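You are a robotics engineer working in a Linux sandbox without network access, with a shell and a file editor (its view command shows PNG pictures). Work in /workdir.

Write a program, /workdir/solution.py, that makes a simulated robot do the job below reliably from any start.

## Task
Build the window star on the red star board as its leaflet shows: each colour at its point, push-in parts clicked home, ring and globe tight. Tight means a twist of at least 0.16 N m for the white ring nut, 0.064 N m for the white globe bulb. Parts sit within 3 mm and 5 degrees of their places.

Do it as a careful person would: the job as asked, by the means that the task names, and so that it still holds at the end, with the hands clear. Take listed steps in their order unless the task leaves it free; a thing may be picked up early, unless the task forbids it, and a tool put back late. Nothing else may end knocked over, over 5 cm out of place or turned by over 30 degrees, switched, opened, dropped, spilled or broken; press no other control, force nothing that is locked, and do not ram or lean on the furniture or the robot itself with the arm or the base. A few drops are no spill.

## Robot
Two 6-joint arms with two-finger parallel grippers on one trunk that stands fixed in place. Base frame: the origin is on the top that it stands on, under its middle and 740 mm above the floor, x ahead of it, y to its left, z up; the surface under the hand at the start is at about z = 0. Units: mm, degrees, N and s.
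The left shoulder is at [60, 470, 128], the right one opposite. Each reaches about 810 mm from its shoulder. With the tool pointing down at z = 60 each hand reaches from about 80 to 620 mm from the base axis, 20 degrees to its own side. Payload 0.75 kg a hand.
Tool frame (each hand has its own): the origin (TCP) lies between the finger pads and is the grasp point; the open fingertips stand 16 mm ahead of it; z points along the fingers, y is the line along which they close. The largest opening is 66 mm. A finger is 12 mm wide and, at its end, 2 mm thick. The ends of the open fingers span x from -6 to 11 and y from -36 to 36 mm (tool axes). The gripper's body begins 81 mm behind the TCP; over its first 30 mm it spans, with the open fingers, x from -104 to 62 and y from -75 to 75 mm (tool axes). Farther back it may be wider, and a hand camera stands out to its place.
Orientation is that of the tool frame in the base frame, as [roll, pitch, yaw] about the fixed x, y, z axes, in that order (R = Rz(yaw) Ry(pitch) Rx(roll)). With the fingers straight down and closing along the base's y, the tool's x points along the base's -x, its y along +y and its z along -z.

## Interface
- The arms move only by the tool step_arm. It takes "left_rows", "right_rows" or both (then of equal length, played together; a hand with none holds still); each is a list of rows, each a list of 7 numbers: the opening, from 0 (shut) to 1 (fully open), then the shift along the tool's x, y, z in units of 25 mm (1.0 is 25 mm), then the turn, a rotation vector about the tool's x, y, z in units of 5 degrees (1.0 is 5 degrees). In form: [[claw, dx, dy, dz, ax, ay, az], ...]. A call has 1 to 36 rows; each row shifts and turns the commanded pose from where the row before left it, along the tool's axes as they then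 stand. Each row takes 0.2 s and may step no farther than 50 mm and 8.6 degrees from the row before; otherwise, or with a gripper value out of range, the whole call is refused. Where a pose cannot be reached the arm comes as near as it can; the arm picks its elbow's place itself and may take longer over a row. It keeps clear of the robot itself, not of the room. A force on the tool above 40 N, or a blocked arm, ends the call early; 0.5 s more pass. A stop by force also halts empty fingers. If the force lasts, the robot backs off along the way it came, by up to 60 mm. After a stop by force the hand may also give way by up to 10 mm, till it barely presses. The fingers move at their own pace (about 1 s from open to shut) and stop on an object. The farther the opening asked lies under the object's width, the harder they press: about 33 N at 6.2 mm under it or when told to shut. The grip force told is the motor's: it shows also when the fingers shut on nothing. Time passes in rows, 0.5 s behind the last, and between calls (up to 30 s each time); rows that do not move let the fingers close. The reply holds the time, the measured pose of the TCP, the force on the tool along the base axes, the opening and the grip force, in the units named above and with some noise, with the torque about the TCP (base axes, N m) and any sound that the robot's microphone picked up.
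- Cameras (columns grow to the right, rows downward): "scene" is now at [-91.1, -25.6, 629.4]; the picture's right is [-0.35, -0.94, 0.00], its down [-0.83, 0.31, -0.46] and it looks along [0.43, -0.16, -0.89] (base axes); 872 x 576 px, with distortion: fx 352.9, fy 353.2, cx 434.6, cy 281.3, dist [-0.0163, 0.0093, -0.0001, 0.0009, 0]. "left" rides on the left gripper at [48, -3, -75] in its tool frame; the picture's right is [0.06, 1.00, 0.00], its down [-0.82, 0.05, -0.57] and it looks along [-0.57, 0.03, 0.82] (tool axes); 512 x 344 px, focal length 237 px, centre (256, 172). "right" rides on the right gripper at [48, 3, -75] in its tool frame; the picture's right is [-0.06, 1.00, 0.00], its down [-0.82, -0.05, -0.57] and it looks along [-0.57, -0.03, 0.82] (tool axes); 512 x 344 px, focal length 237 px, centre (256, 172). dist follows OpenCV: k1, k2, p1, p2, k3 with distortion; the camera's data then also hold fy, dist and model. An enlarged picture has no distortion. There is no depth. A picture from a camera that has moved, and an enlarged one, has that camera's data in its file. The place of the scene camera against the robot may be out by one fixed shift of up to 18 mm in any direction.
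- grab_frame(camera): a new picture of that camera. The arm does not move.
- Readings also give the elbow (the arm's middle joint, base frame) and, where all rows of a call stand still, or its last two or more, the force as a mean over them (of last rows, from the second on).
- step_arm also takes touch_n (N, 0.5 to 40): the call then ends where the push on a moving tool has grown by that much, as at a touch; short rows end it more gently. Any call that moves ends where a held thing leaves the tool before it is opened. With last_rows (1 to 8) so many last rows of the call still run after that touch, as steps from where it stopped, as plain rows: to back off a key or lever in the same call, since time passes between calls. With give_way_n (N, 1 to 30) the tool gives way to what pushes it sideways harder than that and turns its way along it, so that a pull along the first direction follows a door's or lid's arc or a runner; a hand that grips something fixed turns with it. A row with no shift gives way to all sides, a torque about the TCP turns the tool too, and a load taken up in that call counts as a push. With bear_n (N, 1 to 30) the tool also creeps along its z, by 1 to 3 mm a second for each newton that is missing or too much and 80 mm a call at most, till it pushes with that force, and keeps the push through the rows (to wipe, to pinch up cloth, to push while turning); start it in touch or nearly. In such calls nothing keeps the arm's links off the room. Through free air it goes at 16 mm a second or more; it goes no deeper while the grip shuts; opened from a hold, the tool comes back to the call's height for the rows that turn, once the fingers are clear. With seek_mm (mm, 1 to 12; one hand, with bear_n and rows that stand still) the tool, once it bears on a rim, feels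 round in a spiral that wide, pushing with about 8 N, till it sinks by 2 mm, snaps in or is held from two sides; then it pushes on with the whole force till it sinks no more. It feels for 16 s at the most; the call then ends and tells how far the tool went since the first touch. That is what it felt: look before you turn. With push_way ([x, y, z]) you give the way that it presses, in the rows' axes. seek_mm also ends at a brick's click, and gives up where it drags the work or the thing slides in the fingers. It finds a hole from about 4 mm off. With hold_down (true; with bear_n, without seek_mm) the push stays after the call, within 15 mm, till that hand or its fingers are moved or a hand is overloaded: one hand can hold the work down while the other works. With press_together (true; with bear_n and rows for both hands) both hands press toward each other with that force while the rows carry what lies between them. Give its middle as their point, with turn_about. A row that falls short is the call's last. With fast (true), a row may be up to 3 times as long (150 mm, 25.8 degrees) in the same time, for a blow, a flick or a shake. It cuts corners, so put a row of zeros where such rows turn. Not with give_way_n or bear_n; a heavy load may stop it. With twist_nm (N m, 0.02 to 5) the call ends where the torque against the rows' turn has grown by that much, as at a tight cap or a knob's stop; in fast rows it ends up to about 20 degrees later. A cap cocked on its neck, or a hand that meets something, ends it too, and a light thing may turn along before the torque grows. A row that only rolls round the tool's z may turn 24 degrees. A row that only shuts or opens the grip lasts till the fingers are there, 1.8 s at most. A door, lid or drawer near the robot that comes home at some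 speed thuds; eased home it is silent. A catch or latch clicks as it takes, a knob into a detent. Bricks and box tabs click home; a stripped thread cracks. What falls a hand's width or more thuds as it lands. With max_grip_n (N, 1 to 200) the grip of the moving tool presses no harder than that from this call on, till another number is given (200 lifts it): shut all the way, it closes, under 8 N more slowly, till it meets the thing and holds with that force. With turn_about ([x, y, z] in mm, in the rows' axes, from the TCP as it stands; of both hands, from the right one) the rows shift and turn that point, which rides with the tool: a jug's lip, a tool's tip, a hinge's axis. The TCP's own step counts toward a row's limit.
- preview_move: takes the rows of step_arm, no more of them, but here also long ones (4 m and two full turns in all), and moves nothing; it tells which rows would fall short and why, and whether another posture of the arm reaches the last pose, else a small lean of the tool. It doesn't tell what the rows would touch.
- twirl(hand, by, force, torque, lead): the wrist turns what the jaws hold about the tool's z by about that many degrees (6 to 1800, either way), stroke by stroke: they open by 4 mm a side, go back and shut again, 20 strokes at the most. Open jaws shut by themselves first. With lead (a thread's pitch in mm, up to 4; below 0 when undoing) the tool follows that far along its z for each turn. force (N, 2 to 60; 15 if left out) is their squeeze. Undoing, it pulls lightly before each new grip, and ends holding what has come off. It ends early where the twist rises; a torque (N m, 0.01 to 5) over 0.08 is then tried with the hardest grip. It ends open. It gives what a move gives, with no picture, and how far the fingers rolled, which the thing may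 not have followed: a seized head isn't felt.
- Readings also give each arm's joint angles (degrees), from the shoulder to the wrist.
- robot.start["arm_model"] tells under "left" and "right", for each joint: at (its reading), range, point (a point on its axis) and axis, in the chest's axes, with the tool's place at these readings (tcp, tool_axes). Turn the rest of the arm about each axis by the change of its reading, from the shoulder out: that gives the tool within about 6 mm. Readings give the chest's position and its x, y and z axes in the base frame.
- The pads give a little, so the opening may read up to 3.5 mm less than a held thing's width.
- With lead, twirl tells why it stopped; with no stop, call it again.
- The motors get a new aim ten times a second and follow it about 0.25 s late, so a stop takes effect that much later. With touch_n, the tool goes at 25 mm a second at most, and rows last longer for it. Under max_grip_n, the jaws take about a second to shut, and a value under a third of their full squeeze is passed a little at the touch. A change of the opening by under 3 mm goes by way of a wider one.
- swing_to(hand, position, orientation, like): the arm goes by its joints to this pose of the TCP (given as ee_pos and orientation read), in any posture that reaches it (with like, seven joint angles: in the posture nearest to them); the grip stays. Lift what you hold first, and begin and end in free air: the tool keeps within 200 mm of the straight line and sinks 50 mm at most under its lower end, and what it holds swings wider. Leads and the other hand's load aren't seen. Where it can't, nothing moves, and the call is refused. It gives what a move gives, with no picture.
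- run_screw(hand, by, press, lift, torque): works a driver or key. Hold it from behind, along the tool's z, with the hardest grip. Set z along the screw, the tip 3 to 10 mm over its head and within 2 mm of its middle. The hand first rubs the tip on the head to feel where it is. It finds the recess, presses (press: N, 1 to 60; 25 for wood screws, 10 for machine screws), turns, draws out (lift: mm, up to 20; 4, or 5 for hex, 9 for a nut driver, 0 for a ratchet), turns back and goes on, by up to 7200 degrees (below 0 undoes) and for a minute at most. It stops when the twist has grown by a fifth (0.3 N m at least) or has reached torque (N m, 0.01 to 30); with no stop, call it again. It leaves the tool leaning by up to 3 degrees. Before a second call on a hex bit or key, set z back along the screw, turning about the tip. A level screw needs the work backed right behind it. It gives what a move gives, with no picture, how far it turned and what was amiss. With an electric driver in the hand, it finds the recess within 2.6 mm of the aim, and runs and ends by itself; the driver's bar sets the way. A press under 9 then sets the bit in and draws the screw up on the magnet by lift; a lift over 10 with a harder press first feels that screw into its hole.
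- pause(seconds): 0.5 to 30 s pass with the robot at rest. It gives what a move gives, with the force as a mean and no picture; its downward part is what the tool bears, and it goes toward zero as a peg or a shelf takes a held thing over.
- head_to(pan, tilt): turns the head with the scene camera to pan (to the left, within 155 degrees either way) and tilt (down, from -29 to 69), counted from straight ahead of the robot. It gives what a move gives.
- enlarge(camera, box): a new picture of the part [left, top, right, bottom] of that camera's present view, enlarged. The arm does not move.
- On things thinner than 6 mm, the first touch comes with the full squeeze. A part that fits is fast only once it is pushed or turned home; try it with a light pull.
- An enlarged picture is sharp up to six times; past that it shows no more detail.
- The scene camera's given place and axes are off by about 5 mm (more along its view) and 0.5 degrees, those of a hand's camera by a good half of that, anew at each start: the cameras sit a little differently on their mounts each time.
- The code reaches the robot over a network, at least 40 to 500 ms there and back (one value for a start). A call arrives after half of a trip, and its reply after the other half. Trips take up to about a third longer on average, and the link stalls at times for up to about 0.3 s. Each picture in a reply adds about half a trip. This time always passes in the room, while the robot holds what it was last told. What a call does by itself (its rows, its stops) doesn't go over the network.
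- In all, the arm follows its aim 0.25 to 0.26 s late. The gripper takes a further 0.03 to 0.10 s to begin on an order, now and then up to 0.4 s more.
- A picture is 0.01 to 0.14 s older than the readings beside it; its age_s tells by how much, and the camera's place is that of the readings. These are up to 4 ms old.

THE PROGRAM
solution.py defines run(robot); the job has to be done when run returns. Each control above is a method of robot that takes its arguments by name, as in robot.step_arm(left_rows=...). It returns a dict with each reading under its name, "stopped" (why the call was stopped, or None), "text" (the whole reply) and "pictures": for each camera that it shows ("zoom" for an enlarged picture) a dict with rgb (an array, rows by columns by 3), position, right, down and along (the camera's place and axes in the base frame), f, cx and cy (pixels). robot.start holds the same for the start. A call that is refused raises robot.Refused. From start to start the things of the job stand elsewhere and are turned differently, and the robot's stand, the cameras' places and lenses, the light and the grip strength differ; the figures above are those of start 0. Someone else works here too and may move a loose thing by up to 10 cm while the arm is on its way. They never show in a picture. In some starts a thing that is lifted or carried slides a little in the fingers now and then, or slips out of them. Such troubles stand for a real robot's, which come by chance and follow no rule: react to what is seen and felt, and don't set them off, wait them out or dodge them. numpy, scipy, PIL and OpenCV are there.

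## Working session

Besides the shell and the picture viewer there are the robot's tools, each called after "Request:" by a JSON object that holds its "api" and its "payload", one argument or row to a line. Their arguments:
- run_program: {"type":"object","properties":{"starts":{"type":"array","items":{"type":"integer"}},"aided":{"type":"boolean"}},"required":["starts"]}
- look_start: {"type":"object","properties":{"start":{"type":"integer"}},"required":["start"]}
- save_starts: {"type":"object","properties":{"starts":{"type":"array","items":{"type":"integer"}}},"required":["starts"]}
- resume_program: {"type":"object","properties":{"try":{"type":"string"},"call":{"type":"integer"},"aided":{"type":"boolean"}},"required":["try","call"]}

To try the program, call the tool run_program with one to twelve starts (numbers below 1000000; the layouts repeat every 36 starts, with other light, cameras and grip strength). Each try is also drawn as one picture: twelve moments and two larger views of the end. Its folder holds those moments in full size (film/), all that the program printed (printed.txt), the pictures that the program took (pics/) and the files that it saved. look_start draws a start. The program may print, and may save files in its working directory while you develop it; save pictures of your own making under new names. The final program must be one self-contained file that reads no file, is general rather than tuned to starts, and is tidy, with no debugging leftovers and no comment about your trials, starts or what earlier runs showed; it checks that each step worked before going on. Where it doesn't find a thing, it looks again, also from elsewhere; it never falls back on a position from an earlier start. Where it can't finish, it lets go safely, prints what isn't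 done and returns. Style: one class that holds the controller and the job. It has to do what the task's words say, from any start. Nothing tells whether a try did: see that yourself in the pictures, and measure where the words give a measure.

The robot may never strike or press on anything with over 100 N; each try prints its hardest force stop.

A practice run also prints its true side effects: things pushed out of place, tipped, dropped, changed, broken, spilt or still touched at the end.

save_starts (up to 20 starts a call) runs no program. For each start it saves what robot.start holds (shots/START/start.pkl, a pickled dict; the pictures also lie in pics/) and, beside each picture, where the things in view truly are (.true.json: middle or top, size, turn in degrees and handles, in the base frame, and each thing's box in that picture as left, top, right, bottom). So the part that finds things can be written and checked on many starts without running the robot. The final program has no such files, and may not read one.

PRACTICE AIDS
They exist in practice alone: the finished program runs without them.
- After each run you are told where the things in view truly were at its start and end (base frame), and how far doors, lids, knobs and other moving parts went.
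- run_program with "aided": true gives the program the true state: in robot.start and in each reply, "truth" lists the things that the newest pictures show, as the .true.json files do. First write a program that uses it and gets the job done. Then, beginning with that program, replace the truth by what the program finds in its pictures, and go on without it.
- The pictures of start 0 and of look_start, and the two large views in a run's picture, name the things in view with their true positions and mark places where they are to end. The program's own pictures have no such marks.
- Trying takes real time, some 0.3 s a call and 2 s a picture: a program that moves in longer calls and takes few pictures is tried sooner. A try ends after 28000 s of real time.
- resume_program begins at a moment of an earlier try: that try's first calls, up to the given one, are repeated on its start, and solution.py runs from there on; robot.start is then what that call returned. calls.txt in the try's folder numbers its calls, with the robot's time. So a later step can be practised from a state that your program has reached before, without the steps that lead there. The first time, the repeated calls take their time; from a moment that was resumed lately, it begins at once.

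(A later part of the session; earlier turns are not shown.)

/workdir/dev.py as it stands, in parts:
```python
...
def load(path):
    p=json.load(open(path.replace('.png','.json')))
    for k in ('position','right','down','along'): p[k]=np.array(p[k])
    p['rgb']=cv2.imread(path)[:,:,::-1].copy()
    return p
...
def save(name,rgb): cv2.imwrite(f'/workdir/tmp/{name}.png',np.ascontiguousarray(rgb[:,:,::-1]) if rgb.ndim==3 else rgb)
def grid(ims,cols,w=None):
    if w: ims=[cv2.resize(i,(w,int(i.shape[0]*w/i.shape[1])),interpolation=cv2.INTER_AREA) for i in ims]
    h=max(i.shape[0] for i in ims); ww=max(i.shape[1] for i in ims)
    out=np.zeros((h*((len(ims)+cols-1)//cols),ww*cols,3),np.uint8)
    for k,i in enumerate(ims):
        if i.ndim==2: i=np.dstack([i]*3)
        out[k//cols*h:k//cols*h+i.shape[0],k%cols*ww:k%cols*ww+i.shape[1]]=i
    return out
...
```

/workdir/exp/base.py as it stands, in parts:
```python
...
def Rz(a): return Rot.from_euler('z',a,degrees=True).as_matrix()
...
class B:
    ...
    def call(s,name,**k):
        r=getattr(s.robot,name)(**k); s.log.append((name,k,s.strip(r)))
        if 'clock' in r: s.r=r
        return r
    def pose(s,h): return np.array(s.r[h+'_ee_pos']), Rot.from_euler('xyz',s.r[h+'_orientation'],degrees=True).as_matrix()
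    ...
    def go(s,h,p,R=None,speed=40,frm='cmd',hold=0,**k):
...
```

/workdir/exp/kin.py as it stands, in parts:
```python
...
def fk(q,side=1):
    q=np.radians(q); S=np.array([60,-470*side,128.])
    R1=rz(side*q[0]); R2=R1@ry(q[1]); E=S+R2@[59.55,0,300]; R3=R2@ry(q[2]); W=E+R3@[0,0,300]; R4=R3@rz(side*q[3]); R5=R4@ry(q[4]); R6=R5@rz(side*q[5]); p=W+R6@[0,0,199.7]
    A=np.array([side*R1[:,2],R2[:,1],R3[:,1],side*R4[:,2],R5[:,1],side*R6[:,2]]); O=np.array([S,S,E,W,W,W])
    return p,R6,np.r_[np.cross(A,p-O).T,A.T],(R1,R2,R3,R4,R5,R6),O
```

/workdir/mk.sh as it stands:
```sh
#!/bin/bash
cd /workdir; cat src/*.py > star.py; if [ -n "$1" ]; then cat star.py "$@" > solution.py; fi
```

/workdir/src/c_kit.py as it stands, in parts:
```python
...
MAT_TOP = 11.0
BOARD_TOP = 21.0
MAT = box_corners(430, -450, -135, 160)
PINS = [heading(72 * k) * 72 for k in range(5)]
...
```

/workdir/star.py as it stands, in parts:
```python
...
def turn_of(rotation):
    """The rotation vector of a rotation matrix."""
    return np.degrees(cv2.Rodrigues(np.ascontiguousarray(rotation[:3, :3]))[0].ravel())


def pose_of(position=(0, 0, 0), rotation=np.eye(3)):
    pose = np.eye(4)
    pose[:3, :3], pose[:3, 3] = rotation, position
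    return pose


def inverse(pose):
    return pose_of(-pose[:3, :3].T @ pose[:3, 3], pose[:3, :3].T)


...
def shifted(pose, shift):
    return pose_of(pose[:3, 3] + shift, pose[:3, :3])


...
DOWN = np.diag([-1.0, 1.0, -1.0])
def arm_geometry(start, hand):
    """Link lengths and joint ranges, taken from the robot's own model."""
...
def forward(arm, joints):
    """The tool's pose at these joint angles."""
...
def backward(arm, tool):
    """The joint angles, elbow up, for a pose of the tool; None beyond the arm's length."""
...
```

View /workdir/start0/pics/000_scene.png

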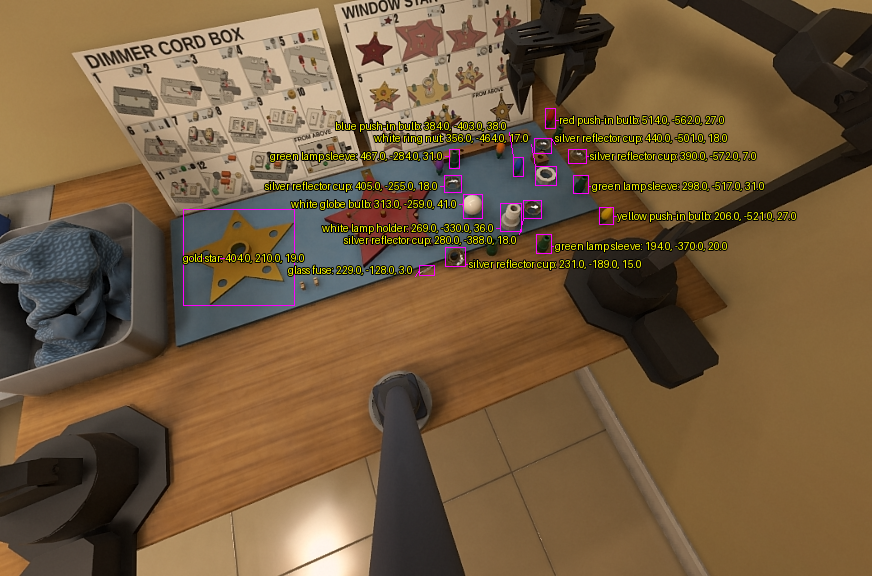

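```bash
cd /workdir && ls runs/005_start0/pics | head -30 && python -c "
from dev import *
fs=sorted(glob.glob('runs/005_start2/pics/*_zoom.png'))
save('a',grid([load(f)['rgb'] for f in fs[:1]+fs[3:6]],2))
"; cat exp/fit1.py
```

```text
000_left.json
000_left.png
000_right.json
000_right.png
000_scene.json
000_scene.png
003_scene.json
003_scene.png
004_zoom.json
004_zoom.png
005_zoom.json
005_zoom.png
006_zoom.json
006_zoom.png
007_zoom.json
007_zoom.png
008_zoom.json
008_zoom.png
009_zoom.json
009_zoom.png
010_zoom.json
010_zoom.png
014_right.json
014_right.png
016_right.json
016_right.png
019_right.json
019_right.png
021_right.json
021_right.png
import sys; sys.path.insert(0,'/workdir')
from dev import *
from scipy.ndimage import gaussian_filter1d
def star_pts(Ro,Ri,z,step=4,marg=(8,4)):
    P=[];T=[];N=[]
    for k in range(5):
        a=np.radians(72*k); tip=Ro*np.array([np.cos(a),np.sin(a)])
        for s in (1,-1):
            b=a+s*np.radians(36); inn=Ri*np.array([np.cos(b),np.sin(b)])
            d=tip-inn; L=np.linalg.norm(d); d/=L
            n=np.array([-d[1],d[0]])*s
            for t in np.linspace(marg[0]/80,1-marg[1]/80,int(70/step)):
                P.append([*(inn+d*L*t),z]);T.append([*d,0]);N.append([*n,0])
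    return np.array(P),np.array(T),np.array(N)
def prj(R,t,p,X):
    c=(X-t)@R; z=np.maximum(c[:,2],1)
    return np.c_[c[:,0]/z*p['f']+p['cx'],c[:,1]/z*p['f']+p['cy']],c
def fit(p,F,ok,P,T,N,R,t,sig=(20,12,7,4,2.5,1.5,1.0,1.0),prior=(10,0.06),OFF=0.0):
    R0,t0=R,t
    for s in sig:
        uv,c=prj(R,t,p,P); d=prj(R,t,p,P+T*.1)[0]-uv; d/=np.linalg.norm(d,axis=1)[:,None]+1e-9
        n=np.c_[-d[:,1],d[:,0]]; n*=np.sign(((prj(R,t,p,P+N*.1)[0]-uv)*n).sum(1))[:,None]
        ts=np.linspace(-1,1,61)*(3*s+4); dt=ts[1]-ts[0]
        g=(uv[:,None]+n[:,None]*ts[None,:,None]-OFF).astype(np.float32)
        pr=cv2.remap(F,g[...,0],g[...,1],cv2.INTER_LINEAR,borderMode=cv2.BORDER_REPLICATE)
        v=cv2.remap(ok,g[...,0],g[...,1],cv2.INTER_NEAREST)
        S=np.maximum(-gaussian_filter1d(pr,max(1,0.7/dt),axis=1,order=1)*max(1,1.2/dt)*2.5,0)*v*(c[:,2:]>10)
        S=np.maximum(S-8,0)**2; S/=S.max(1,keepdims=True)+100
        J=np.zeros((len(P),6)); z=np.maximum(c[:,2],1)
        gc=np.c_[n*p['f']/z[:,None],-(n*c[:,:2]).sum(1)*p['f']/z**2]@R.T
        J[:,:3]=-gc; J[:,3:]=-np.cross(P-t,gc)
        x=np.zeros(6); e0=np.r_[t-t0,Rot.from_matrix(R@R0.T).as_rotvec()]; W0=np.diag([prior[0]**-2]*3+[prior[1]**-2]*3)
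        for it in range(4):
            w=S*np.exp(-.5*((ts[None]-(J@x)[:,None])/max(s,1.5))**2); m=w.sum(1)+1e-9
            k=w.argmax(1); w2=S*(np.abs(np.arange(61)[None]-k[:,None])<=max(2,2.0/dt)); tg=(w2*ts).sum(1)/(w2.sum(1)+1e-9)
            r=tg-J@x; wt=w.max(1)/(1+(r/(s*.5))**2)/(s*.5)**2
            H=J.T@(J*wt[:,None])+W0
            x=np.linalg.solve(H,J.T@(wt*tg)-W0@e0)
        t=t+x[:3]; R=Rot.from_rotvec(x[3:]).as_matrix()@R
    r=tg-J@x; good=(w.max(1)>.3)&(abs(r)<1)
    return R,t,dict(H=H,n=good.sum(),rms=np.sqrt(np.mean(r[good]**2)),idx=np.where(good)[0],uv=(uv+n*tg[:,None])[good],nn=n[good])
if __name__=='__main__':
    P,T,N=star_pts(125,62,23); P+=[372.5,-85,0]
    out={}
    for s in (0,1,2,5,6,11):
        log=pickle.load(open(f'runs/005_start{s}/log.pkl','rb'))
        rs=[log[i-1][2] for i,l in enumerate(log) if l[0]=='grab_frame' and l[1]['camera']=='right']
        fs=sorted(glob.glob(f'runs/005_start{s}/pics/*_right.png'))[1:]
        ps=[load(f) for f in fs]
        dark=np.percentile([p['rgb'].max(2) for p in ps],80,axis=0)<70
        ok=(1-cv2.dilate(dark.astype(np.uint8),np.ones((9,9)))).astype(np.float32); ok[:2]=0; ok[:,:2]=0; ok[:,-2:]=0
        out[s]=[]; ims=[]
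        for p,r in zip(ps,rs):
            im=p['rgb'].astype(np.float32); F=im[...,0]-2*im[...,1]+im[...,2]
            R0=Rot.from_matrix(camR(p)).as_matrix()
            best=None
            for k in range(6):
                dR=Rot.from_rotvec(np.random.normal(0,.03,3)*(k>0)).as_matrix()
                c=fit(p,F,ok,P,T,N,dR@R0,p['position'])
                if best is None or c[2]['n']>best[2]['n']: best=c
            R,t,i=best
            Rt=Rot.from_euler('xyz',r['right_orientation'],degrees=True).as_matrix()
            dw=Rot.from_matrix(R@R0.T).as_rotvec(degrees=True)
            tcp=t+R@R0.T@(np.array(r['right_ee_pos'])-p['position'])
            if len(out[s])%6==0: print(s,len(out[s]),i['n'],round(i['rms'],2),'dtcp',tcp-r['right_ee_pos'],'dw',dw,'tool',Rt.T@dw)
            out[s].append(dict(p={k:v for k,v in p.items() if k!='rgb'},r=r,R=R,t=t,R0=R0,**i))
    pickle.dump(out,open('tmp/fit1.pkl','wb'))
```

View /workdir/tmp/a.png

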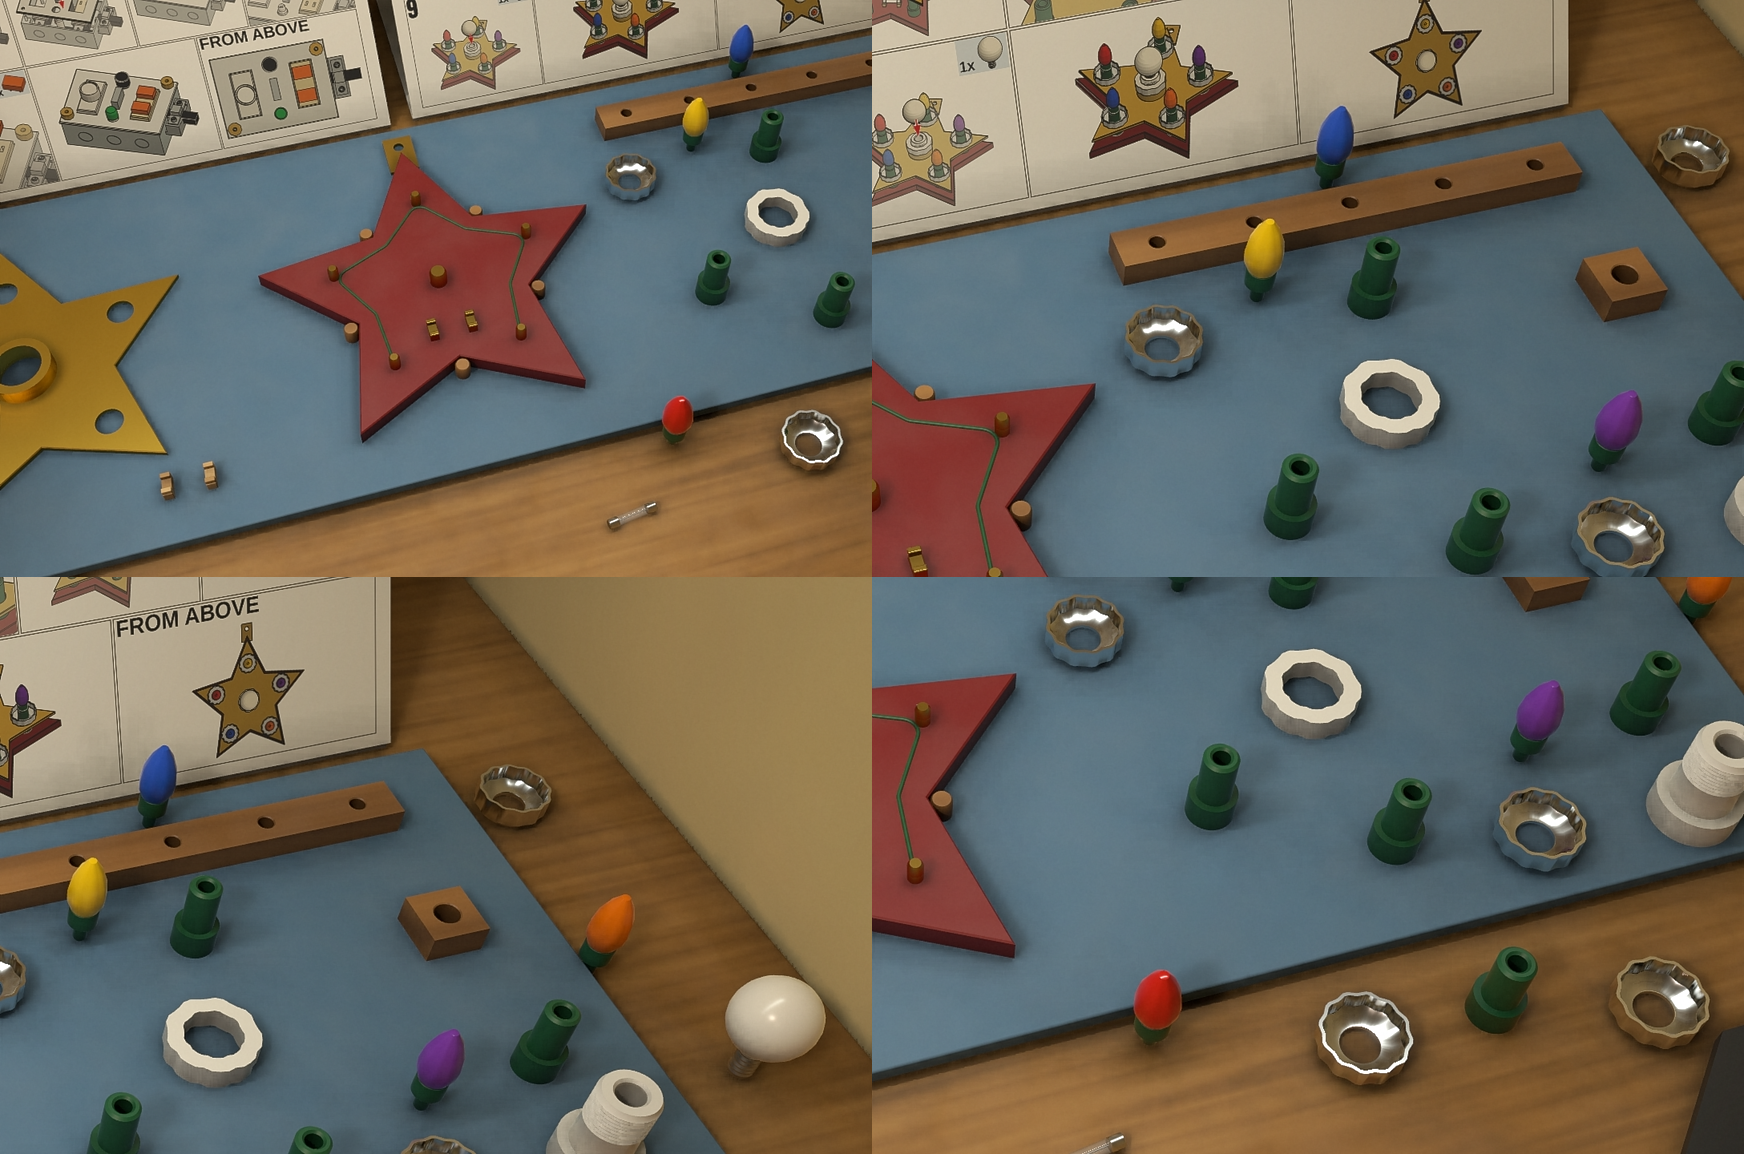

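```bash
cd /workdir && cat exp/cal1.py exp/kin.py && python -c "
from dev import *
ims=[]
for s in (0,1,2,5):
  fs=sorted(glob.glob(f'runs/005_start{s}/pics/*_right.png'))
  ims+=[cv2.resize(load(fs[5+s*8])['rgb'],None,fx=1.5,fy=1.5)]
save('a',grid(ims,2))
"
```

```text
import sys; sys.path[:0]=['/workdir','/workdir/exp']
from dev import *
from kin import *
out=pickle.load(open('tmp/fit1.pkl','rb'))
def sk(v): return np.array([[0,-v[2],v[1]],[v[2],0,-v[0]],[-v[1],v[0],0]])
def feats(o,name):
    r=o['r']; q=np.delete(r['right_joint angles'],2); p,R,J,Rs,O=fk(q); c=o['p']['position']
    def rot(a,org): return np.r_[np.cross(a,c-org),a]*np.pi/180
    def tr(a): return np.r_[a,0,0,0]
    A=J[3:].T
    tau=J[:3].T@r['right_wrist_force']/1000+J[3:].T@r['right_moment']
    g=[np.cross(O[3]+R[:,2]*70-O[j],[0,0,-1])@A[j]/300 for j in range(6)]
    F={'he':[(tr(R[:,i]),2.5) for i in range(3)]+[(rot(R[:,i],c),.3) for i in range(3)],
       'off':[(rot(A[j],O[j]),2) for j in range(6)],
       'offtcp':[(rot(A[j],p),2) for j in range(6)],
       'world':[(tr(a),3) for a in np.eye(3)],
       'worldrot':[(rot(a,p),2) for a in np.eye(3)],
       'toolrot':[(rot(R[:,i],p),2) for i in range(3)],
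       'grav':[(rot(A[j],O[j])*g[j],2) for j in (1,2,3,4)],
       'fric':[(rot(A[j],O[j])*np.tanh(tau[j]/[.5,.5,.5,.2,.2,.05][j]),.5) for j in range(6)],
       'dir':[(rot(A[j],O[j])*np.tanh(o['dq'][j]),.5) for j in range(6)],
       'gain':[(rot(A[j],O[j])*q[j]/57,1) for j in range(6)],
       'harm':[(rot(A[j],O[j])*f(np.radians(q[j])),1) for j in range(6) for f in (np.sin,np.cos)],
       'harm2':[(rot(A[j],O[j])*f(2*np.radians(q[j])),1) for j in range(6) for f in (np.sin,np.cos)],
       'harmtcp':[(rot(A[j],p)*f(np.radians(q[j])),1) for j in range(6) for f in (np.sin,np.cos)],
       'link':[(tr(Rs[j][:,i]),3) for j in range(5) for i in range(3)],
       'linkrot':[(rot(Rs[j][:,i],O[j]),1) for j in range(6) for i in range(3)],
       }
    return [f for n in name.split() for f in F[n]]
def run(name,verbose=False):
    res=[]
    for s,os_ in out.items():
        for i,o in enumerate(os_): o['dq']=np.delete(np.array(o['r']['right_joint angles'])-os_[i-1]['r']['right_joint angles'],2)*(i>0)
        Xs=[];ys=[];Ws=[]
        for o in os_:
            f=feats(o,name); Xs.append(np.array([a for a,b in f]).T); sg=np.array([b for a,b in f])
            ys.append(np.r_[o['t']-o['p']['position'],Rot.from_matrix(o['R']@o['R0'].T).as_rotvec()])
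            Ws.append(np.linalg.inv(np.linalg.inv(o['H'])*4+np.diag([.3**2]*3+[.001**2]*3)))
        x=np.linalg.solve(sum(X.T@W@X for X,W in zip(Xs,Ws))+np.diag(sg**-2.),sum(X.T@W@y for X,W,y in zip(Xs,Ws,ys)))
        e=np.array([y-X@x for X,y in zip(Xs,ys)]); chi=np.mean([a@W@a for a,W in zip(e,Ws)])/6
        et=np.array([a[:3]+np.cross(a[3:],np.array(o['r']['right_ee_pos'])-o['p']['position']) for a,o in zip(e,os_)])
        res.append([chi,*et[:36].std(0),*np.degrees(e[:36,3:]).std(0)])
        if verbose: print(s,round(chi,2),x)
    print(name,np.mean(res,0))
if __name__=='__main__':
  for n in ['he off','he off world','he offtcp world','he worldrot toolrot world','he off offtcp world','he off world toolrot','he off world link','he off world link linkrot']: run(n)
  for n in ['grav','fric','dir','gain','harm','harm2','harmtcp','worldrot']: run('he off world offtcp toolrot '+n)
import numpy as np
from scipy.spatial.transform import Rotation as Rot
def rz(a): c,s=np.cos(a),np.sin(a); return np.array([[c,-s,0],[s,c,0],[0,0,1]])
def ry(a): c,s=np.cos(a),np.sin(a); return np.array([[c,0,s],[0,1,0],[-s,0,c]])
def fk(q,side=1):
    q=np.radians(q); S=np.array([60,-470*side,128.])
    R1=rz(side*q[0]); R2=R1@ry(q[1]); E=S+R2@[59.55,0,300]; R3=R2@ry(q[2]); W=E+R3@[0,0,300]; R4=R3@rz(side*q[3]); R5=R4@ry(q[4]); R6=R5@rz(side*q[5]); p=W+R6@[0,0,199.7]
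    A=np.array([side*R1[:,2],R2[:,1],R3[:,1],side*R4[:,2],R5[:,1],side*R6[:,2]]); O=np.array([S,S,E,W,W,W])
    return p,R6,np.r_[np.cross(A,p-O).T,A.T],(R1,R2,R3,R4,R5,R6),O
```

View /workdir/tmp/a.png

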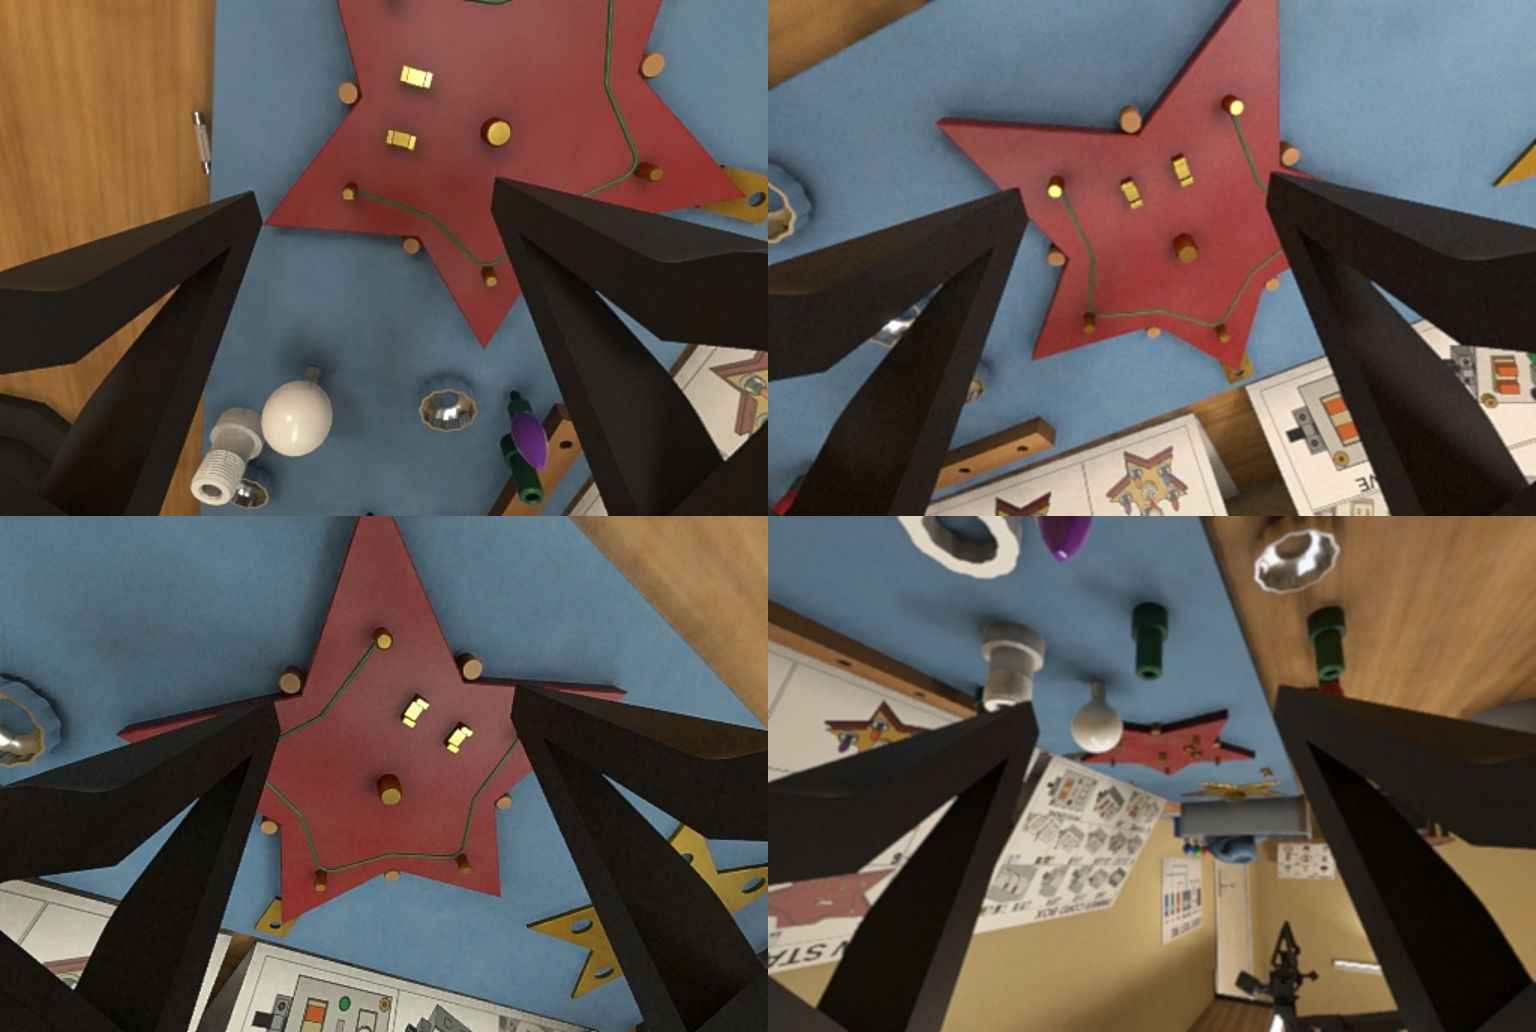

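```bash
cd /workdir && cat > exp/stiff.py <<'EOF'
import sys; sys.path[:0]=['/workdir','/workdir/exp']
from dev import *
from kin import *
import star as S
for s in (0,1,2,5):
    log=pickle.load(open(f'runs/005_start{s}/log.pkl','rb')); arm=S.arm_geometry(log[0][2],'right')
    E=[];T=[];G=[]
    for n,k,r in log:
        if n=='step_arm' and 'right_rows' in k and 'cmd' in r:
            q=np.delete(r['right_joint angles'],2); qc=S.backward(arm,S.pose_of(*r['cmd']))
            if qc is None: continue
            p,R,J,Rs,O=fk(q); tau=J[:3].T@r['right_wrist_force']/1000+J[3:].T@r['right_moment']
            E.append(qc-q);T.append(tau)
    E=np.array(E)[2:38];T=np.array(T)[2:38]
    print(s,[ (np.polyfit(E[:,j],T[:,j],1).round(2).tolist(), round(float(np.corrcoef(E[:,j],T[:,j])[0,1]),2)) for j in range(6)])
print(log[5][2]['text']); print(log[-2][2]['text'])
print(log[0][2].keys())
EOF
python exp/stiff.py; ls runs; grep -h -i preview runs/*/calls.txt | head
```

```text
0 [([-0.37, -0.05], -0.47), ([0.44, 0.65], 0.45), ([-3.21, 0.96], -0.91), ([0.09, -0.03], 0.23), ([2.77, 0.92], 0.61), ([-0.14, -0.0], -0.81)]
1 [([-0.32, -0.02], -0.34), ([0.23, 0.53], 0.33), ([-2.63, 0.56], -0.86), ([0.12, -0.0], 0.28), ([2.02, 0.4], 0.61), ([-0.16, -0.0], -0.81)]
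2 [([-0.5, -0.05], -0.38), ([0.35, 0.74], 0.47), ([-3.36, 0.05], -0.93), ([0.04, -0.01], 0.12), ([3.1, 0.42], 0.71), ([-0.12, -0.02], -0.72)]
5 [([-0.5, -0.04], -0.44), ([0.26, 0.53], 0.33), ([-3.15, 0.4], -0.87), ([0.01, 0.02], 0.03), ([2.39, 0.32], 0.6), ([-0.12, -0.01], -0.85)]
2.79 times; it has an f, cx and cy of its own
clock: 97.1
left_ee_pos: [299.1, 422.4, 298.5]
left_orientation: [-178.9, 0.1, -179.8]
left_wrist_force: [0.4, 0.3, -0.5]
left_moment: [-0.01, 0.02, 0.02]
left_gripper_width: 66.0
left_finger_force: 0.0
left_joint angles: [10.4, -20.5, 0.0, 97.3, 1.1, 102.9, 10.7]
left_elbow: [11.0, 479.1, 430.2]
right_ee_pos: [214.5, -102.5, 105.0]
right_orientation: [-178.5, 40.4, -173.2]
right_wrist_force: [-0.8, 7.0, -1.0]
right_moment: [0.01, 0.02, -0.08]
right_gripper_width: 66.0
right_finger_force: 0.0
right_joint angles: [85.9, 8.6, 0.0, 113.3, -47.0, 61.0, 104.5]
right_elbow: [66.9, -366.9, 415.9]
right joints allow a turn about the tool's z of: [70.0, -280.0]
chest position: [0.0, -0.0, 128.0]
chest axes: [[1.0, 0.0, 0.0], [0.0, 1.0, 0.0], [0.0, 0.0, 1.0]]
head pan, tilt: [-15.1, 52.0]
dict_keys(['stopped', 'text', 'clock', 'left_ee_pos', 'left_orientation', 'left_wrist_force', 'left_moment', 'left_gripper_width', 'left_finger_force', 'left_joint angles', 'left_elbow', 'right_ee_pos', 'right_orientation', 'right_wrist_force', 'right_moment', 'right_gripper_width', 'right_finger_force', 'right_joint angles', 'right_elbow', 'chest position', 'chest axes', 'head pan, tilt', 'truth', 'arm_model', 'pictures'])
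002_start0
003_start0
004_start0
005_start0
005_start1
005_start11
005_start2
005_start5
005_start6
44 46.2 s preview_move
```

```bash
cd /workdir && sed -i 's/^BOARD_TOP = 21.0/BOARD_TOP = 23.0/; s/^MAT = box_corners(430, -450, -135, 160)/MAT = box_corners(430, -450, -135.5, 161)/' src/c_kit.py && ./mk.sh && cat > exp/e2.py <<'EOF'

def run(robot):
    b=B(robot); h='right'; arm=arm_geometry(robot.start,h)
    if b.pose('left')[0][1]<300: b.go('left',[300,420,300],DOWN)
    b.go(h,[350,-150,200],Rz(-30)@DOWN)
    b.open[h]=0
    b.go(h,[395,-110,80],Rz(-30)@DOWN)
    aim=backward(arm,pose_of(*b.cmd[h])); L=[]
    def step(dq,tag,n=1,**k):
        nonlocal aim
        rows=[]
        for i in range(n):
            d=inverse(forward(arm,aim))@forward(arm,aim+dq/n); aim=aim+dq/n
            rows.append([0.0,*map(float,d[:3,3]/25),*map(float,turn_of(d)/5)])
        r=b.call('step_arm',right_rows=rows,**k)
        L.append((tag,r['clock'],aim.copy(),backward(arm,pose_of(*b.pose(h))),r['right_ee_pos'],r['right_wrist_force'],r['right_moment'],r['stopped']))
        return r
    E=np.eye(6)
    for j in (4,3,0,2,1,5):
        step(E[j]*-1.5,f'pre{j}'); step(E[j]*1.5,f'pre{j}')
        for i in range(5): step(E[j]*.1,f'j{j}')
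        step(E[j]*0,f'j{j}')
        for i in range(4): step(E[j]*-.15,f'j{j}')
        for i in range(8): step(E[j]*-.1,f'j{j}')
        step(E[j]*0,f'j{j}')
        step(E[j]*.9,f'j{j}')
    def down(d,tag,n=1,**k): return step(backward(arm,shifted(forward(arm,aim),-Z*d))-aim,tag,n,**k)
    down(25,'down',5)
    for i in range(22):
        r=down(2,'down')
        if r['right_wrist_force'][2]>25 or r['stopped']: break
    for j in (4,3,0,2):
        for s in (1,1,-1,-1,-1,-1,1,1): step(E[j]*.5*s,f'c{j}')
    for i in range(8): down(-4,'up')
    down(-20,'up',2)
    print(b.call('preview_move',right_rows=[[0,0,0,0,0,0,0]])['text'][:400])
    r=down(50,'touch',25,touch_n=4); print(r['text'][:300])
    print(b.call('preview_move',right_rows=[[0,0,0,0,0,0,0]])['text'][:400])
    for i in range(2): down(0,'rest')
    for i in range(8): down(-2,'up')
    r=step(np.zeros(6),'bear',20,bear_n=15); print(r['text'][:300])
    for i in range(2): down(0,'rest')
    for i in range(8): down(-2,'up')
    pickle.dump(L,open('L.pkl','wb')); b.save()
EOF
cat star.py exp/base.py exp/e2.py > solution.py
```

```text
(no output)
```

Request:
{"api": "run_program", "payload": {
  "starts": [2,3]
}}

```text
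start 2: the program ran to its end; ended at 195 s after 219 calls; force stops 0; side effects: none; picture: runs/006_start2/film.png
truly, at the start (base frame, mm): gold star middle [389.0, 194.0, 19.0], turned -80.0 degrees; silver reflector cup middle [267.0, -398.0, 18.0], turned 180.0 degrees; silver reflector cup middle [199.0, -285.0, 7.0], turned -73.0 degrees; silver reflector cup middle [487.0, -564.0, 7.0], turned 27.0 degrees; silver reflector cup middle [181.0, -410.0, 7.0], turned 148.0 degrees; silver reflector cup middle [430.0, -244.0, 18.0], turned 70.0 degrees; glass fuse middle [184.0, -161.0, 3.0], turned 98.0 degrees; white lamp holder middle [262.0, -473.0, 36.0], turned 163.0 degrees; white ring nut middle [367.0, -334.0, 17.0], turned -15.0 degrees; white globe bulb middle [294.0, -576.0, 30.0], turned -159.0 degrees; green lamp sleeve middle [321.0, -266.0, 31.0], turned -11.0 degrees; yellow push-in bulb middle [451.0, -301.0, 38.0], turned -92.0 degrees; green lamp sleeve middle [317.0, -477.0, 31.0], turned -163.0 degrees; red push-in bulb middle [226.0, -203.0, 27.0], turned -170.0 degrees; green lamp sleeve middle [282.0, -337.0, 31.0], turned 135.0 degrees; blue push-in bulb middle [516.0, -365.0, 38.0], turned 139.0 degrees
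truly, at the end (base frame, mm): gold star middle [389.0, 194.0, 19.0], turned -80.0 degrees; silver reflector cup middle [267.0, -398.0, 18.0], turned 180.0 degrees; silver reflector cup middle [199.0, -285.0, 7.0], turned -73.0 degrees; silver reflector cup middle [181.0, -410.0, 7.0], turned 148.0 degrees; silver reflector cup middle [430.0, -244.0, 18.0], turned 70.0 degrees; glass fuse middle [184.0, -161.0, 3.0], turned 98.0 degrees; white lamp holder middle [262.0, -473.0, 36.0], turned 163.0 degrees; white ring nut middle [367.0, -334.0, 17.0], turned -15.0 degrees; white globe bulb middle [294.0, -576.0, 30.0], turned -159.0 degrees; green lamp sleeve middle [321.0, -266.0, 31.0], turned -11.0 degrees; yellow push-in bulb middle [451.0, -301.0, 38.0], turned -92.0 degrees; green lamp sleeve middle [317.0, -477.0, 31.0], turned -163.0 degrees; red push-in bulb middle [226.0, -203.0, 27.0], turned -170.0 degrees; green lamp sleeve middle [282.0, -337.0, 31.0], turned 135.0 degrees; blue push-in bulb middle [516.0, -365.0, 38.0], turned 139.0 degrees; green lamp sleeve middle [433.0, -354.0, 31.0], turned -34.0 degrees
every row is in reach
clock: 172.6
left_ee_pos: [394.6, 469.8, 202.2]
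left_orientation: [-179.9, -1.2, 179.7]
left_wrist_force: [0.0, 0.7, 0.2]
left_moment: [0.0, 0.0, 0.02]
left_gripper_width: 66.0
left_finger_force: 0.0
left_joint angles: [0.0, -3.6, 0.0, 99.2, 0.1, 85.7, -0.3]
left_elbow: [101.0, 470.0, 430.9]
right_e
every row is in reach
clock: 186.0
left_ee_pos: [394.6, 469.8, 202.2]
left_orientation: [-179.9, -1.2, 179.7]
left_wrist_force: [-0.4, 0.5, 0.4]
left_mean force: [-0.05, 0.09, 0.1]
left_moment: [0.0, -0.03, -0.02]
left_gripper_width: 66.0
left_finger_force: 0.1
left_joint angles: [0.0, -3.6, 0.0, 99.2, 0.1, 85.7, -0.3]
l

start 3: the program ran to its end; ended at 199 s after 222 calls; force stops 0; side effects: st back is still touched; picture: runs/006_start3/film.png
truly, at the start (base frame, mm): gold star middle [404.0, 210.0, 19.0], turned -90.0 degrees; silver reflector cup middle [230.0, -522.0, 14.0], turned -166.0 degrees; silver reflector cup middle [211.0, -191.0, 7.0], turned 142.0 degrees; silver reflector cup middle [309.0, -526.0, 18.0], turned 26.0 degrees; silver reflector cup middle [209.0, -322.0, 7.0], turned -77.0 degrees; silver reflector cup middle [299.0, -430.0, 18.0], turned 8.0 degrees; glass fuse middle [213.0, 25.0, 3.0], turned 44.0 degrees; white lamp holder middle [335.0, -365.0, 36.0], turned -29.0 degrees; white ring nut middle [109.0, -298.0, 6.0], turned 102.0 degrees; white globe bulb middle [508.0, -422.0, 41.0], turned 75.0 degrees; green lamp sleeve middle [393.0, -332.0, 31.0], turned 118.0 degrees; yellow push-in bulb middle [268.0, -374.0, 38.0], turned -119.0 degrees; green lamp sleeve middle [327.0, -289.0, 31.0], turned -173.0 degrees; red push-in bulb middle [495.0, -512.0, 38.0], turned -153.0 degrees; green lamp sleeve middle [217.0, -252.0, 20.0], turned -58.0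 degrees; blue push-in bulb middle [430.0, -241.0, 38.0], turned 79.0 degrees
truly, at the end (base frame, mm): gold star middle [404.0, 210.0, 19.0], turned -90.0 degrees; silver reflector cup middle [230.0, -522.0, 14.0], turned -165.0 degrees; silver reflector cup middle [211.0, -191.0, 7.0], turned 142.0 degrees; silver reflector cup middle [309.0, -526.0, 18.0], turned 26.0 degrees; silver reflector cup middle [209.0, -322.0, 7.0], turned -77.0 degrees; silver reflector cup middle [299.0, -430.0, 18.0], turned 8.0 degrees; glass fuse middle [213.0, 25.0, 3.0], turned 44.0 degrees; white lamp holder middle [335.0, -365.0, 36.0], turned -29.0 degrees; white ring nut middle [109.0, -298.0, 6.0], turned 102.0 degrees; white globe bulb middle [508.0, -422.0, 41.0], turned 75.0 degrees; green lamp sleeve middle [393.0, -332.0, 31.0], turned 118.0 degrees; yellow push-in bulb middle [268.0, -374.0, 38.0], turned -119.0 degrees; green lamp sleeve middle [327.0, -289.0, 31.0], turned -173.0 degrees; green lamp sleeve middle [217.0, -252.0, 20.0], turned -58.0 degrees; blue push-in bulb middle [430.0, -241.0, 38.0], turned 79.0 degrees; green lamp sleeve middle [266.0, -255.0, 31.0], turned 125.0 degrees
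every row is in reach
clock: 176.6
left_ee_pos: [395.7, 470.1, 269.6]
left_orientation: [179.7, -1.1, -179.9]
left_wrist_force: [-0.4, -0.6, -0.3]
left_moment: [0.01, 0.01, 0.01]
left_gripper_width: 65.9
left_finger_force: 0.1
left_joint angles: [0.2, -3.3, 0.0, 86.0, -0.3, 98.5, 0.2]
left_elbow: [102.1, 469.9, 430.9]
ri
every row is in reach
clock: 190.2
left_ee_pos: [395.7, 470.1, 269.6]
left_orientation: [179.7, -1.1, -179.9]
left_wrist_force: [-0.4, -0.7, 0.5]
left_mean force: [-0.03, -0.06, 0.02]
left_moment: [-0.01, -0.01, -0.01]
left_gripper_width: 65.9
left_finger_force: 0.2
left_joint angles: [0.2, -3.3, 0.0, 86.0, -0.3, 98.5, 0
```

```bash
cd /workdir && cat > tmp/v.py <<'EOF'
import sys; sys.path[:0]=['/workdir']
from dev import *
for s in (2,3):
  L=pickle.load(open(f'runs/006_start{s}/L.pkl','rb'))
  for j in (4,3,0,2,1,5):
    l=[x for x in L if x[0] in(f'j{j}',f'pre{j}')]
    print(j,'slack',' '.join(f'{100*(x[2]-x[3])[j]:.0f}' for x in l))
    if s==2: print(j,'pos  ',' '.join(f'{100*(x[3]-l[1][3])[j]:.0f}' for x in l))
L=pickle.load(open(f'runs/006_start2/L.pkl','rb'))
for x in L:
    if x[0][0] not in 'jp': print(x[0],(x[2]-x[3]).round(1),x[4],np.round(x[5]).astype(int),x[7] or '')
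EOF
python tmp/v.py
```

```text
4 slack -102 -53 -55 -45 -37 -16 -4 -2 -14 -30 -44 -59 -30 -41 -51 -62 -72 -28 -37 -46 -47 16
4 pos   -101 0 11 11 13 3 0 -1 -4 -3 -5 -5 -43 -42 -42 -41 -41 -96 -97 -97 -96 -69
3 slack 43 84 83 69 79 86 96 96 81 66 51 57 47 37 57 47 37 57 47 37 37 54
3 pos   -109 0 10 35 35 37 37 37 37 37 37 17 17 17 -13 -13 -13 -44 -44 -44 -44 29
0 slack -2 9 18 29 28 36 43 42 26 9 -6 -20 -27 -24 -18 -27 -27 -33 -14 -18 -18 39
0 pos   -139 0 1 -0 11 13 16 17 18 20 19 19 15 2 -14 -14 -25 -29 -57 -63 -63 -31
2 slack -29 30 32 19 13 15 20 16 3 -17 -23 -17 -9 -27 -17 -24 0 0 -1 -4 -1 65
2 pos   -91 0 8 31 47 54 60 64 62 67 58 37 19 27 7 4 -30 -40 -49 -56 -59 -35
1 slack -159 -12 -5 5 -31 -23 -17 -18 -32 -51 -69 -81 -89 -102 -107 -111 -122 -131 -140 -144 -144 -57
1 pos   -3 0 3 3 49 51 55 56 55 60 63 59 57 60 55 50 50 49 49 42 42 45
5 slack -53 4 13 6 16 25 35 35 21 6 -9 -24 -24 -29 -11 -21 -31 -41 -52 -61 -60 -13
5 pos   -93 0 1 18 18 19 19 19 18 18 18 18 7 2 -25 -25 -25 -25 -24 -26 -26 16
4 slack -88 -19 -32 -14 -4 -19 -30 -31 -46 -60 -92 -55 -65 -77 -58 -69 -80 -80 -53 -63 -61 -32
3 slack 10 72 72 56 59 64 74 74 59 44 29 14 39 29 27 17 7 29 20 12 12 57
0 slack 0 16 24 29 30 33 29 28 12 -3 -21 -8 -14 -15 -22 -10 -16 -23 -15 -21 -10 22
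2 slack 29 89 44 51 56 39 40 47 21 6 -2 -19 -3 -7 1 7 -3 -17 -19 21 29 64
1 slack -154 -11 -12 -28 -35 -31 -18 -18 -41 -57 -73 -89 -98 -103 -115 -124 -130 -139 -144 -157 -156 -61
5 slack -21 36 53 65 75 14 9 9 5 -16 -31 -12 -23 -33 -33 -43 -10 -16 -25 -14 -5 28
down [ 0.1  0.   0.5  0.5 -0.4 -0.2] [397.8, -110.9, 57.8] [0 2 2] 
down [ 0.1 -0.   0.6  0.5 -0.4 -0.2] [397.9, -110.8, 55.6] [0 1 3] 
down [ 0.1 -0.   0.5  0.5 -0.4 -0.1] [397.9, -110.9, 53.3] [1 1 3] 
down [ 0.1 -0.1  0.7  0.6 -0.7 -0.2] [397.8, -110.8, 51.4] [-1 -1  3] 
down [ 0.1 -0.2  0.9  0.5 -0.7 -0.2] [398.2, -110.3, 50.0] [1 0 3] 
down [ 0.1 -0.2  0.8  0.5 -0.6 -0.2] [398.0, -110.3, 47.6] [0 2 2] 
down [ 0.1 -0.   0.7  0.5 -0.7 -0.2] [397.8, -110.7, 46.4] [1 2 2] 
down [ 0.1  0.   0.5  0.5 -0.4 -0.2] [397.9, -110.8, 43.7] [1 2 3] 
down [ 0.1 -0.1  0.6  0.5 -0.6 -0.1] [397.5, -111.0, 41.3] [0 0 2] 
down [ 0.1 -0.1  0.7  0.5 -0.5 -0.2] [397.9, -110.6, 39.2] [1 2 2] 
down [ 0.1  0.   0.7  0.4 -0.8 -0.1] [397.7, -110.8, 38.9] [1 2 6] 
down [ 0.1  0.2  0.9  0.4 -1.1 -0.1] [397.7, -110.8, 38.9] [0 0 9] 
down [ 0.1  0.4  1.   0.4 -1.4 -0.1] [397.7, -110.8, 38.9] [ 0  0 12] 
down [ 0.1  0.5  1.1  0.5 -1.6 -0.2] [397.8, -110.8, 38.8] [-1 -1 15] 
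down [ 0.1  0.7  1.2  0.5 -1.8 -0.2] [397.8, -110.7, 38.8] [-2 -2 17] 
down [ 0.1  1.   1.2  0.5 -1.9 -0.2] [397.7, -110.7, 38.8] [-4 -4 19] 
down [ 0.1  1.3  0.9  0.5 -1.7 -0.2] [397.7, -110.7, 38.8] [-3 -4 20] 
down [ 0.1  1.5  1.1  0.5 -2.  -0.2] [397.7, -110.7, 38.8] [-5 -5 22] 
down [ 0.1  1.8  0.9  0.5 -2.  -0.2] [397.7, -110.7, 38.8] [-4 -5 24] 
down [ 0.1  1.9  1.1  0.5 -2.3 -0.2] [397.7, -110.7, 38.8] [-6 -6 27] 
c4 [ 0.1  1.9  1.1  0.5 -1.8 -0.2] [397.8, -110.6, 38.8] [-7 -6 25] 
c4 [ 0.1  2.   1.   0.5 -1.2 -0.2] [397.8, -110.6, 38.8] [-8 -8 21] 
c4 [ 0.1  2.   1.   0.5 -1.7 -0.2] [397.8, -110.6, 38.8] [-9 -9 23] 
c4 [ 0.1  2.   0.9  0.4 -2.  -0.1] [397.8, -110.6, 38.7] [-5 -6 26] 
c4 [ 0.1  2.2  0.6  0.5 -2.2 -0.2] [397.8, -110.6, 38.7] [-8 -8 29] 
c4 [ 0.1  2.2  0.5  0.5 -2.5 -0.2] [397.8, -110.5, 38.7] [-11 -13  27] 
c4 [ 0.1  2.2  0.6  0.5 -2.  -0.2] [397.9, -110.5, 38.7] [-12 -13  25] 
c4 [ 0.1  2.2  0.6  0.5 -1.6 -0.2] [397.9, -110.4, 38.7] [-10 -10  24] 
c3 [ 0.2  2.2  0.7  0.8 -1.6 -0. ] [398.0, -110.4, 38.7] [ -8 -10  24] 
c3 [ 0.2  2.1  0.7  1.2 -1.7 -0.1] [398.0, -110.4, 38.7] [-7 -9 24] 
c3 [ 0.3  2.2  0.6  0.4 -1.6 -0.2] [398.0, -110.4, 38.7] [-10 -10  24] 
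c3 [ 0.2  2.2  0.6  0.1 -1.5 -0.2] [398.1, -110.4, 38.7] [-11 -10  24] 
c3 [ 0.   2.2  0.6  0.2 -1.5 -0.1] [398.0, -110.1, 38.5] [-10 -11  23] 
c3 [-0.2  2.2  0.6  0.2 -1.5 -0.4] [398.0, -110.0, 38.6] [-12 -12  24] 
c3 [-0.2  2.1  0.6  0.7 -1.5 -0.4] [398.0, -109.9, 38.6] [-11 -12  24] 
c3 [-0.1  2.1  0.7  0.9 -1.6 -0.1] [398.1, -110.0, 38.5] [-7 -8 25] 
c0 [ 0.5  2.1  0.7  0.8 -1.6 -0.1] [398.1, -110.0, 38.5] [-7 -9 26] 
c0 [ 1.   2.1  0.7  0.8 -1.6 -0.1] [398.1, -110.0, 38.5] [-10 -14  23] 
c0 [ 0.5  2.1  0.7  0.8 -1.6 -0.1] [398.1, -110.0, 38.5] [-11 -13  23] 
c0 [ 0.   2.   0.8  0.6 -1.7  0. ] [398.2, -110.0, 38.5] [-6 -7 25] 
c0 [-0.4  2.   0.8  0.5 -1.7  0. ] [398.2, -110.0, 38.4] [-10 -10  25] 
c0 [-0.9  2.   0.8  0.5 -1.7  0. ] [398.2, -110.0, 38.4] [-10  -7  26] 
c0 [-0.4  2.   0.8  0.5 -1.7 -0.1] [398.2, -110.0, 38.4] [-8 -8 24] 
c0 [ 0.1  2.   0.8  0.5 -1.7 -0.1] [398.2, -110.0, 38.4] [-7 -7 24] 
c2 [ 0.1  2.1  1.2  0.5 -1.6 -0.1] [398.3, -110.1, 38.4] [-7 -6 25] 
c2 [ 0.1  2.3  1.4  0.4 -1.1 -0. ] [398.2, -110.1, 38.4] [-1 -2 28] 
c2 [ 0.1  2.3  0.9  0.4 -1.1 -0. ] [398.2, -110.1, 38.4] [-11 -11  24] 
c2 [ 0.1  2.1  0.7  0.5 -1.6 -0.1] [398.3, -110.1, 38.4] [-10 -10  25] 
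c2 [ 0.1  2.1  0.3  0.5 -1.6 -0.1] [398.3, -110.0, 38.4] [-13 -14  22] 
c2 [ 0.1  2.  -0.1  0.5 -1.8 -0.1] [398.4, -110.0, 38.4] [-12 -14  22] 
c2 [ 0.1  2.   0.4  0.6 -1.7 -0.2] [398.4, -109.9, 38.5] [-10 -12  23] 
c2 [ 0.   2.2  0.6  0.7 -1.4 -0.2] [398.3, -110.0, 38.4] [-4 -5 25] 
up [ 0.1  1.7  0.5  0.6 -1.  -0.1] [398.4, -110.0, 38.5] [ -9 -10  18] 
up [ 0.1  1.3  0.4  0.5 -0.6 -0.1] [398.4, -110.0, 38.5] [-6 -6 15] 
up [ 0.1  1.   0.2  0.5 -0.2 -0.1] [398.4, -110.0, 38.5] [-4 -6  9] 
up [ 0.1  0.6  0.1  0.5  0.2 -0.1] [398.5, -110.0, 38.6] [-3 -2  4] 
up [ 0.1  0.1  0.1  0.5  0.1 -0.1] [397.6, -111.0, 38.5] [-3 -3  3] 
up [ 0.1 -0.2 -0.2  0.5 -0.  -0.1] [395.8, -112.7, 38.6] [-5 -3  0] 
up [ 0.1 -0.5 -0.4  0.5  0.1 -0.1] [395.1, -113.7, 39.0] [-3 -3 -1] 
up [ 0.1 -0.7 -0.8  0.5  0.2 -0.1] [393.7, -115.0, 39.1] [-2 -3 -2] 
up [ 0.1 -1.4 -0.6  0.5  0.  -0.1] [393.8, -115.0, 54.1] [ 0 -1 -4] 
touch [ 0.1  2.2  3.4  0.5 -6.2 -0.2] [397.0, -111.4, 54.3] [0 0 1] stopped in row 8 (right hand): the force on the tool changed by as much as was asked; the commanded pose now lies on the row's line, as far along as the tool got
rest [ 0.1  2.2  3.4  0.5 -6.2 -0.1] [397.0, -111.5, 54.3] [1 1 0] 
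rest [ 0.1  2.2  3.4  0.5 -6.2 -0.1] [397.0, -111.5, 54.3] [1 2 0] 
up [ 0.1  2.1  3.2  0.5 -6.1 -0.2] [396.3, -112.3, 54.4] [ 0  0 -1] 
up [ 0.1  2.   3.   0.5 -6.1 -0.1] [395.6, -113.3, 54.5] [-1 -1 -1] 
up [ 0.1  1.7  3.   0.6 -6.1 -0.2] [395.1, -113.6, 54.5] [-2 -2 -3] 
up [ 0.1  1.6  3.   0.5 -6.2 -0.1] [394.8, -113.9, 55.8] [-2 -3 -3] 
up [ 0.1  1.5  3.   0.5 -6.2 -0.2] [394.4, -114.3, 56.5] [-2 -1 -2] 
up [ 0.1  1.3  2.9  0.5 -6.2 -0.1] [394.0, -114.8, 56.8] [ 0  0 -3] 
up [ 0.1  1.1  3.   0.5 -6.2 -0.1] [394.2, -114.7, 57.8] [-1  0 -4] 
up [ 0.1  1.1  3.2  0.5 -6.2 -0.1] [394.5, -114.2, 59.9] [ 0  0 -4] 
bear [ 0.1  0.3  0.3  0.5 -0.  -0.1] [398.1, -110.3, 38.6] [-2 -1 17] 
rest [ 0.1  0.3  0.3  0.5 -0.  -0.1] [398.1, -110.3, 38.6] [-3 -2 17] 
rest [ 0.1  0.3  0.3  0.5 -0.  -0.1] [398.1, -110.3, 38.6] [-3 -2 17] 
up [ 0.1  0.1  0.2  0.5  0.3 -0.1] [398.1, -110.2, 38.6] [-2 -2 14] 
up [ 0.1 -0.1  0.   0.5  0.6 -0.1] [398.1, -110.2, 38.6] [-5 -6 11] 
up [ 0.1 -0.2 -0.1  0.5  0.8 -0.1] [398.2, -110.2, 38.7] [-5 -5  8] 
up [ 0.1 -0.4 -0.3  0.5  1.1 -0.1] [398.2, -110.2, 38.7] [-4 -5  5] 
up [ 0.1 -0.5 -0.4  0.5  1.4 -0.1] [398.2, -110.2, 38.7] [-2 -1  4] 
up [ 0.1 -0.6 -0.7  0.5  1.5 -0.1] [397.3, -111.2, 38.6] [-3 -3  3] 
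up [ 0.1 -0.8 -0.7  0.5  1.2 -0.1] [396.1, -112.2, 38.8] [-5 -6  1] 
up [ 0.1 -1.  -0.8  0.5  1.2 -0.1] [395.7, -112.9, 38.7] [-6 -5 -1] 
```

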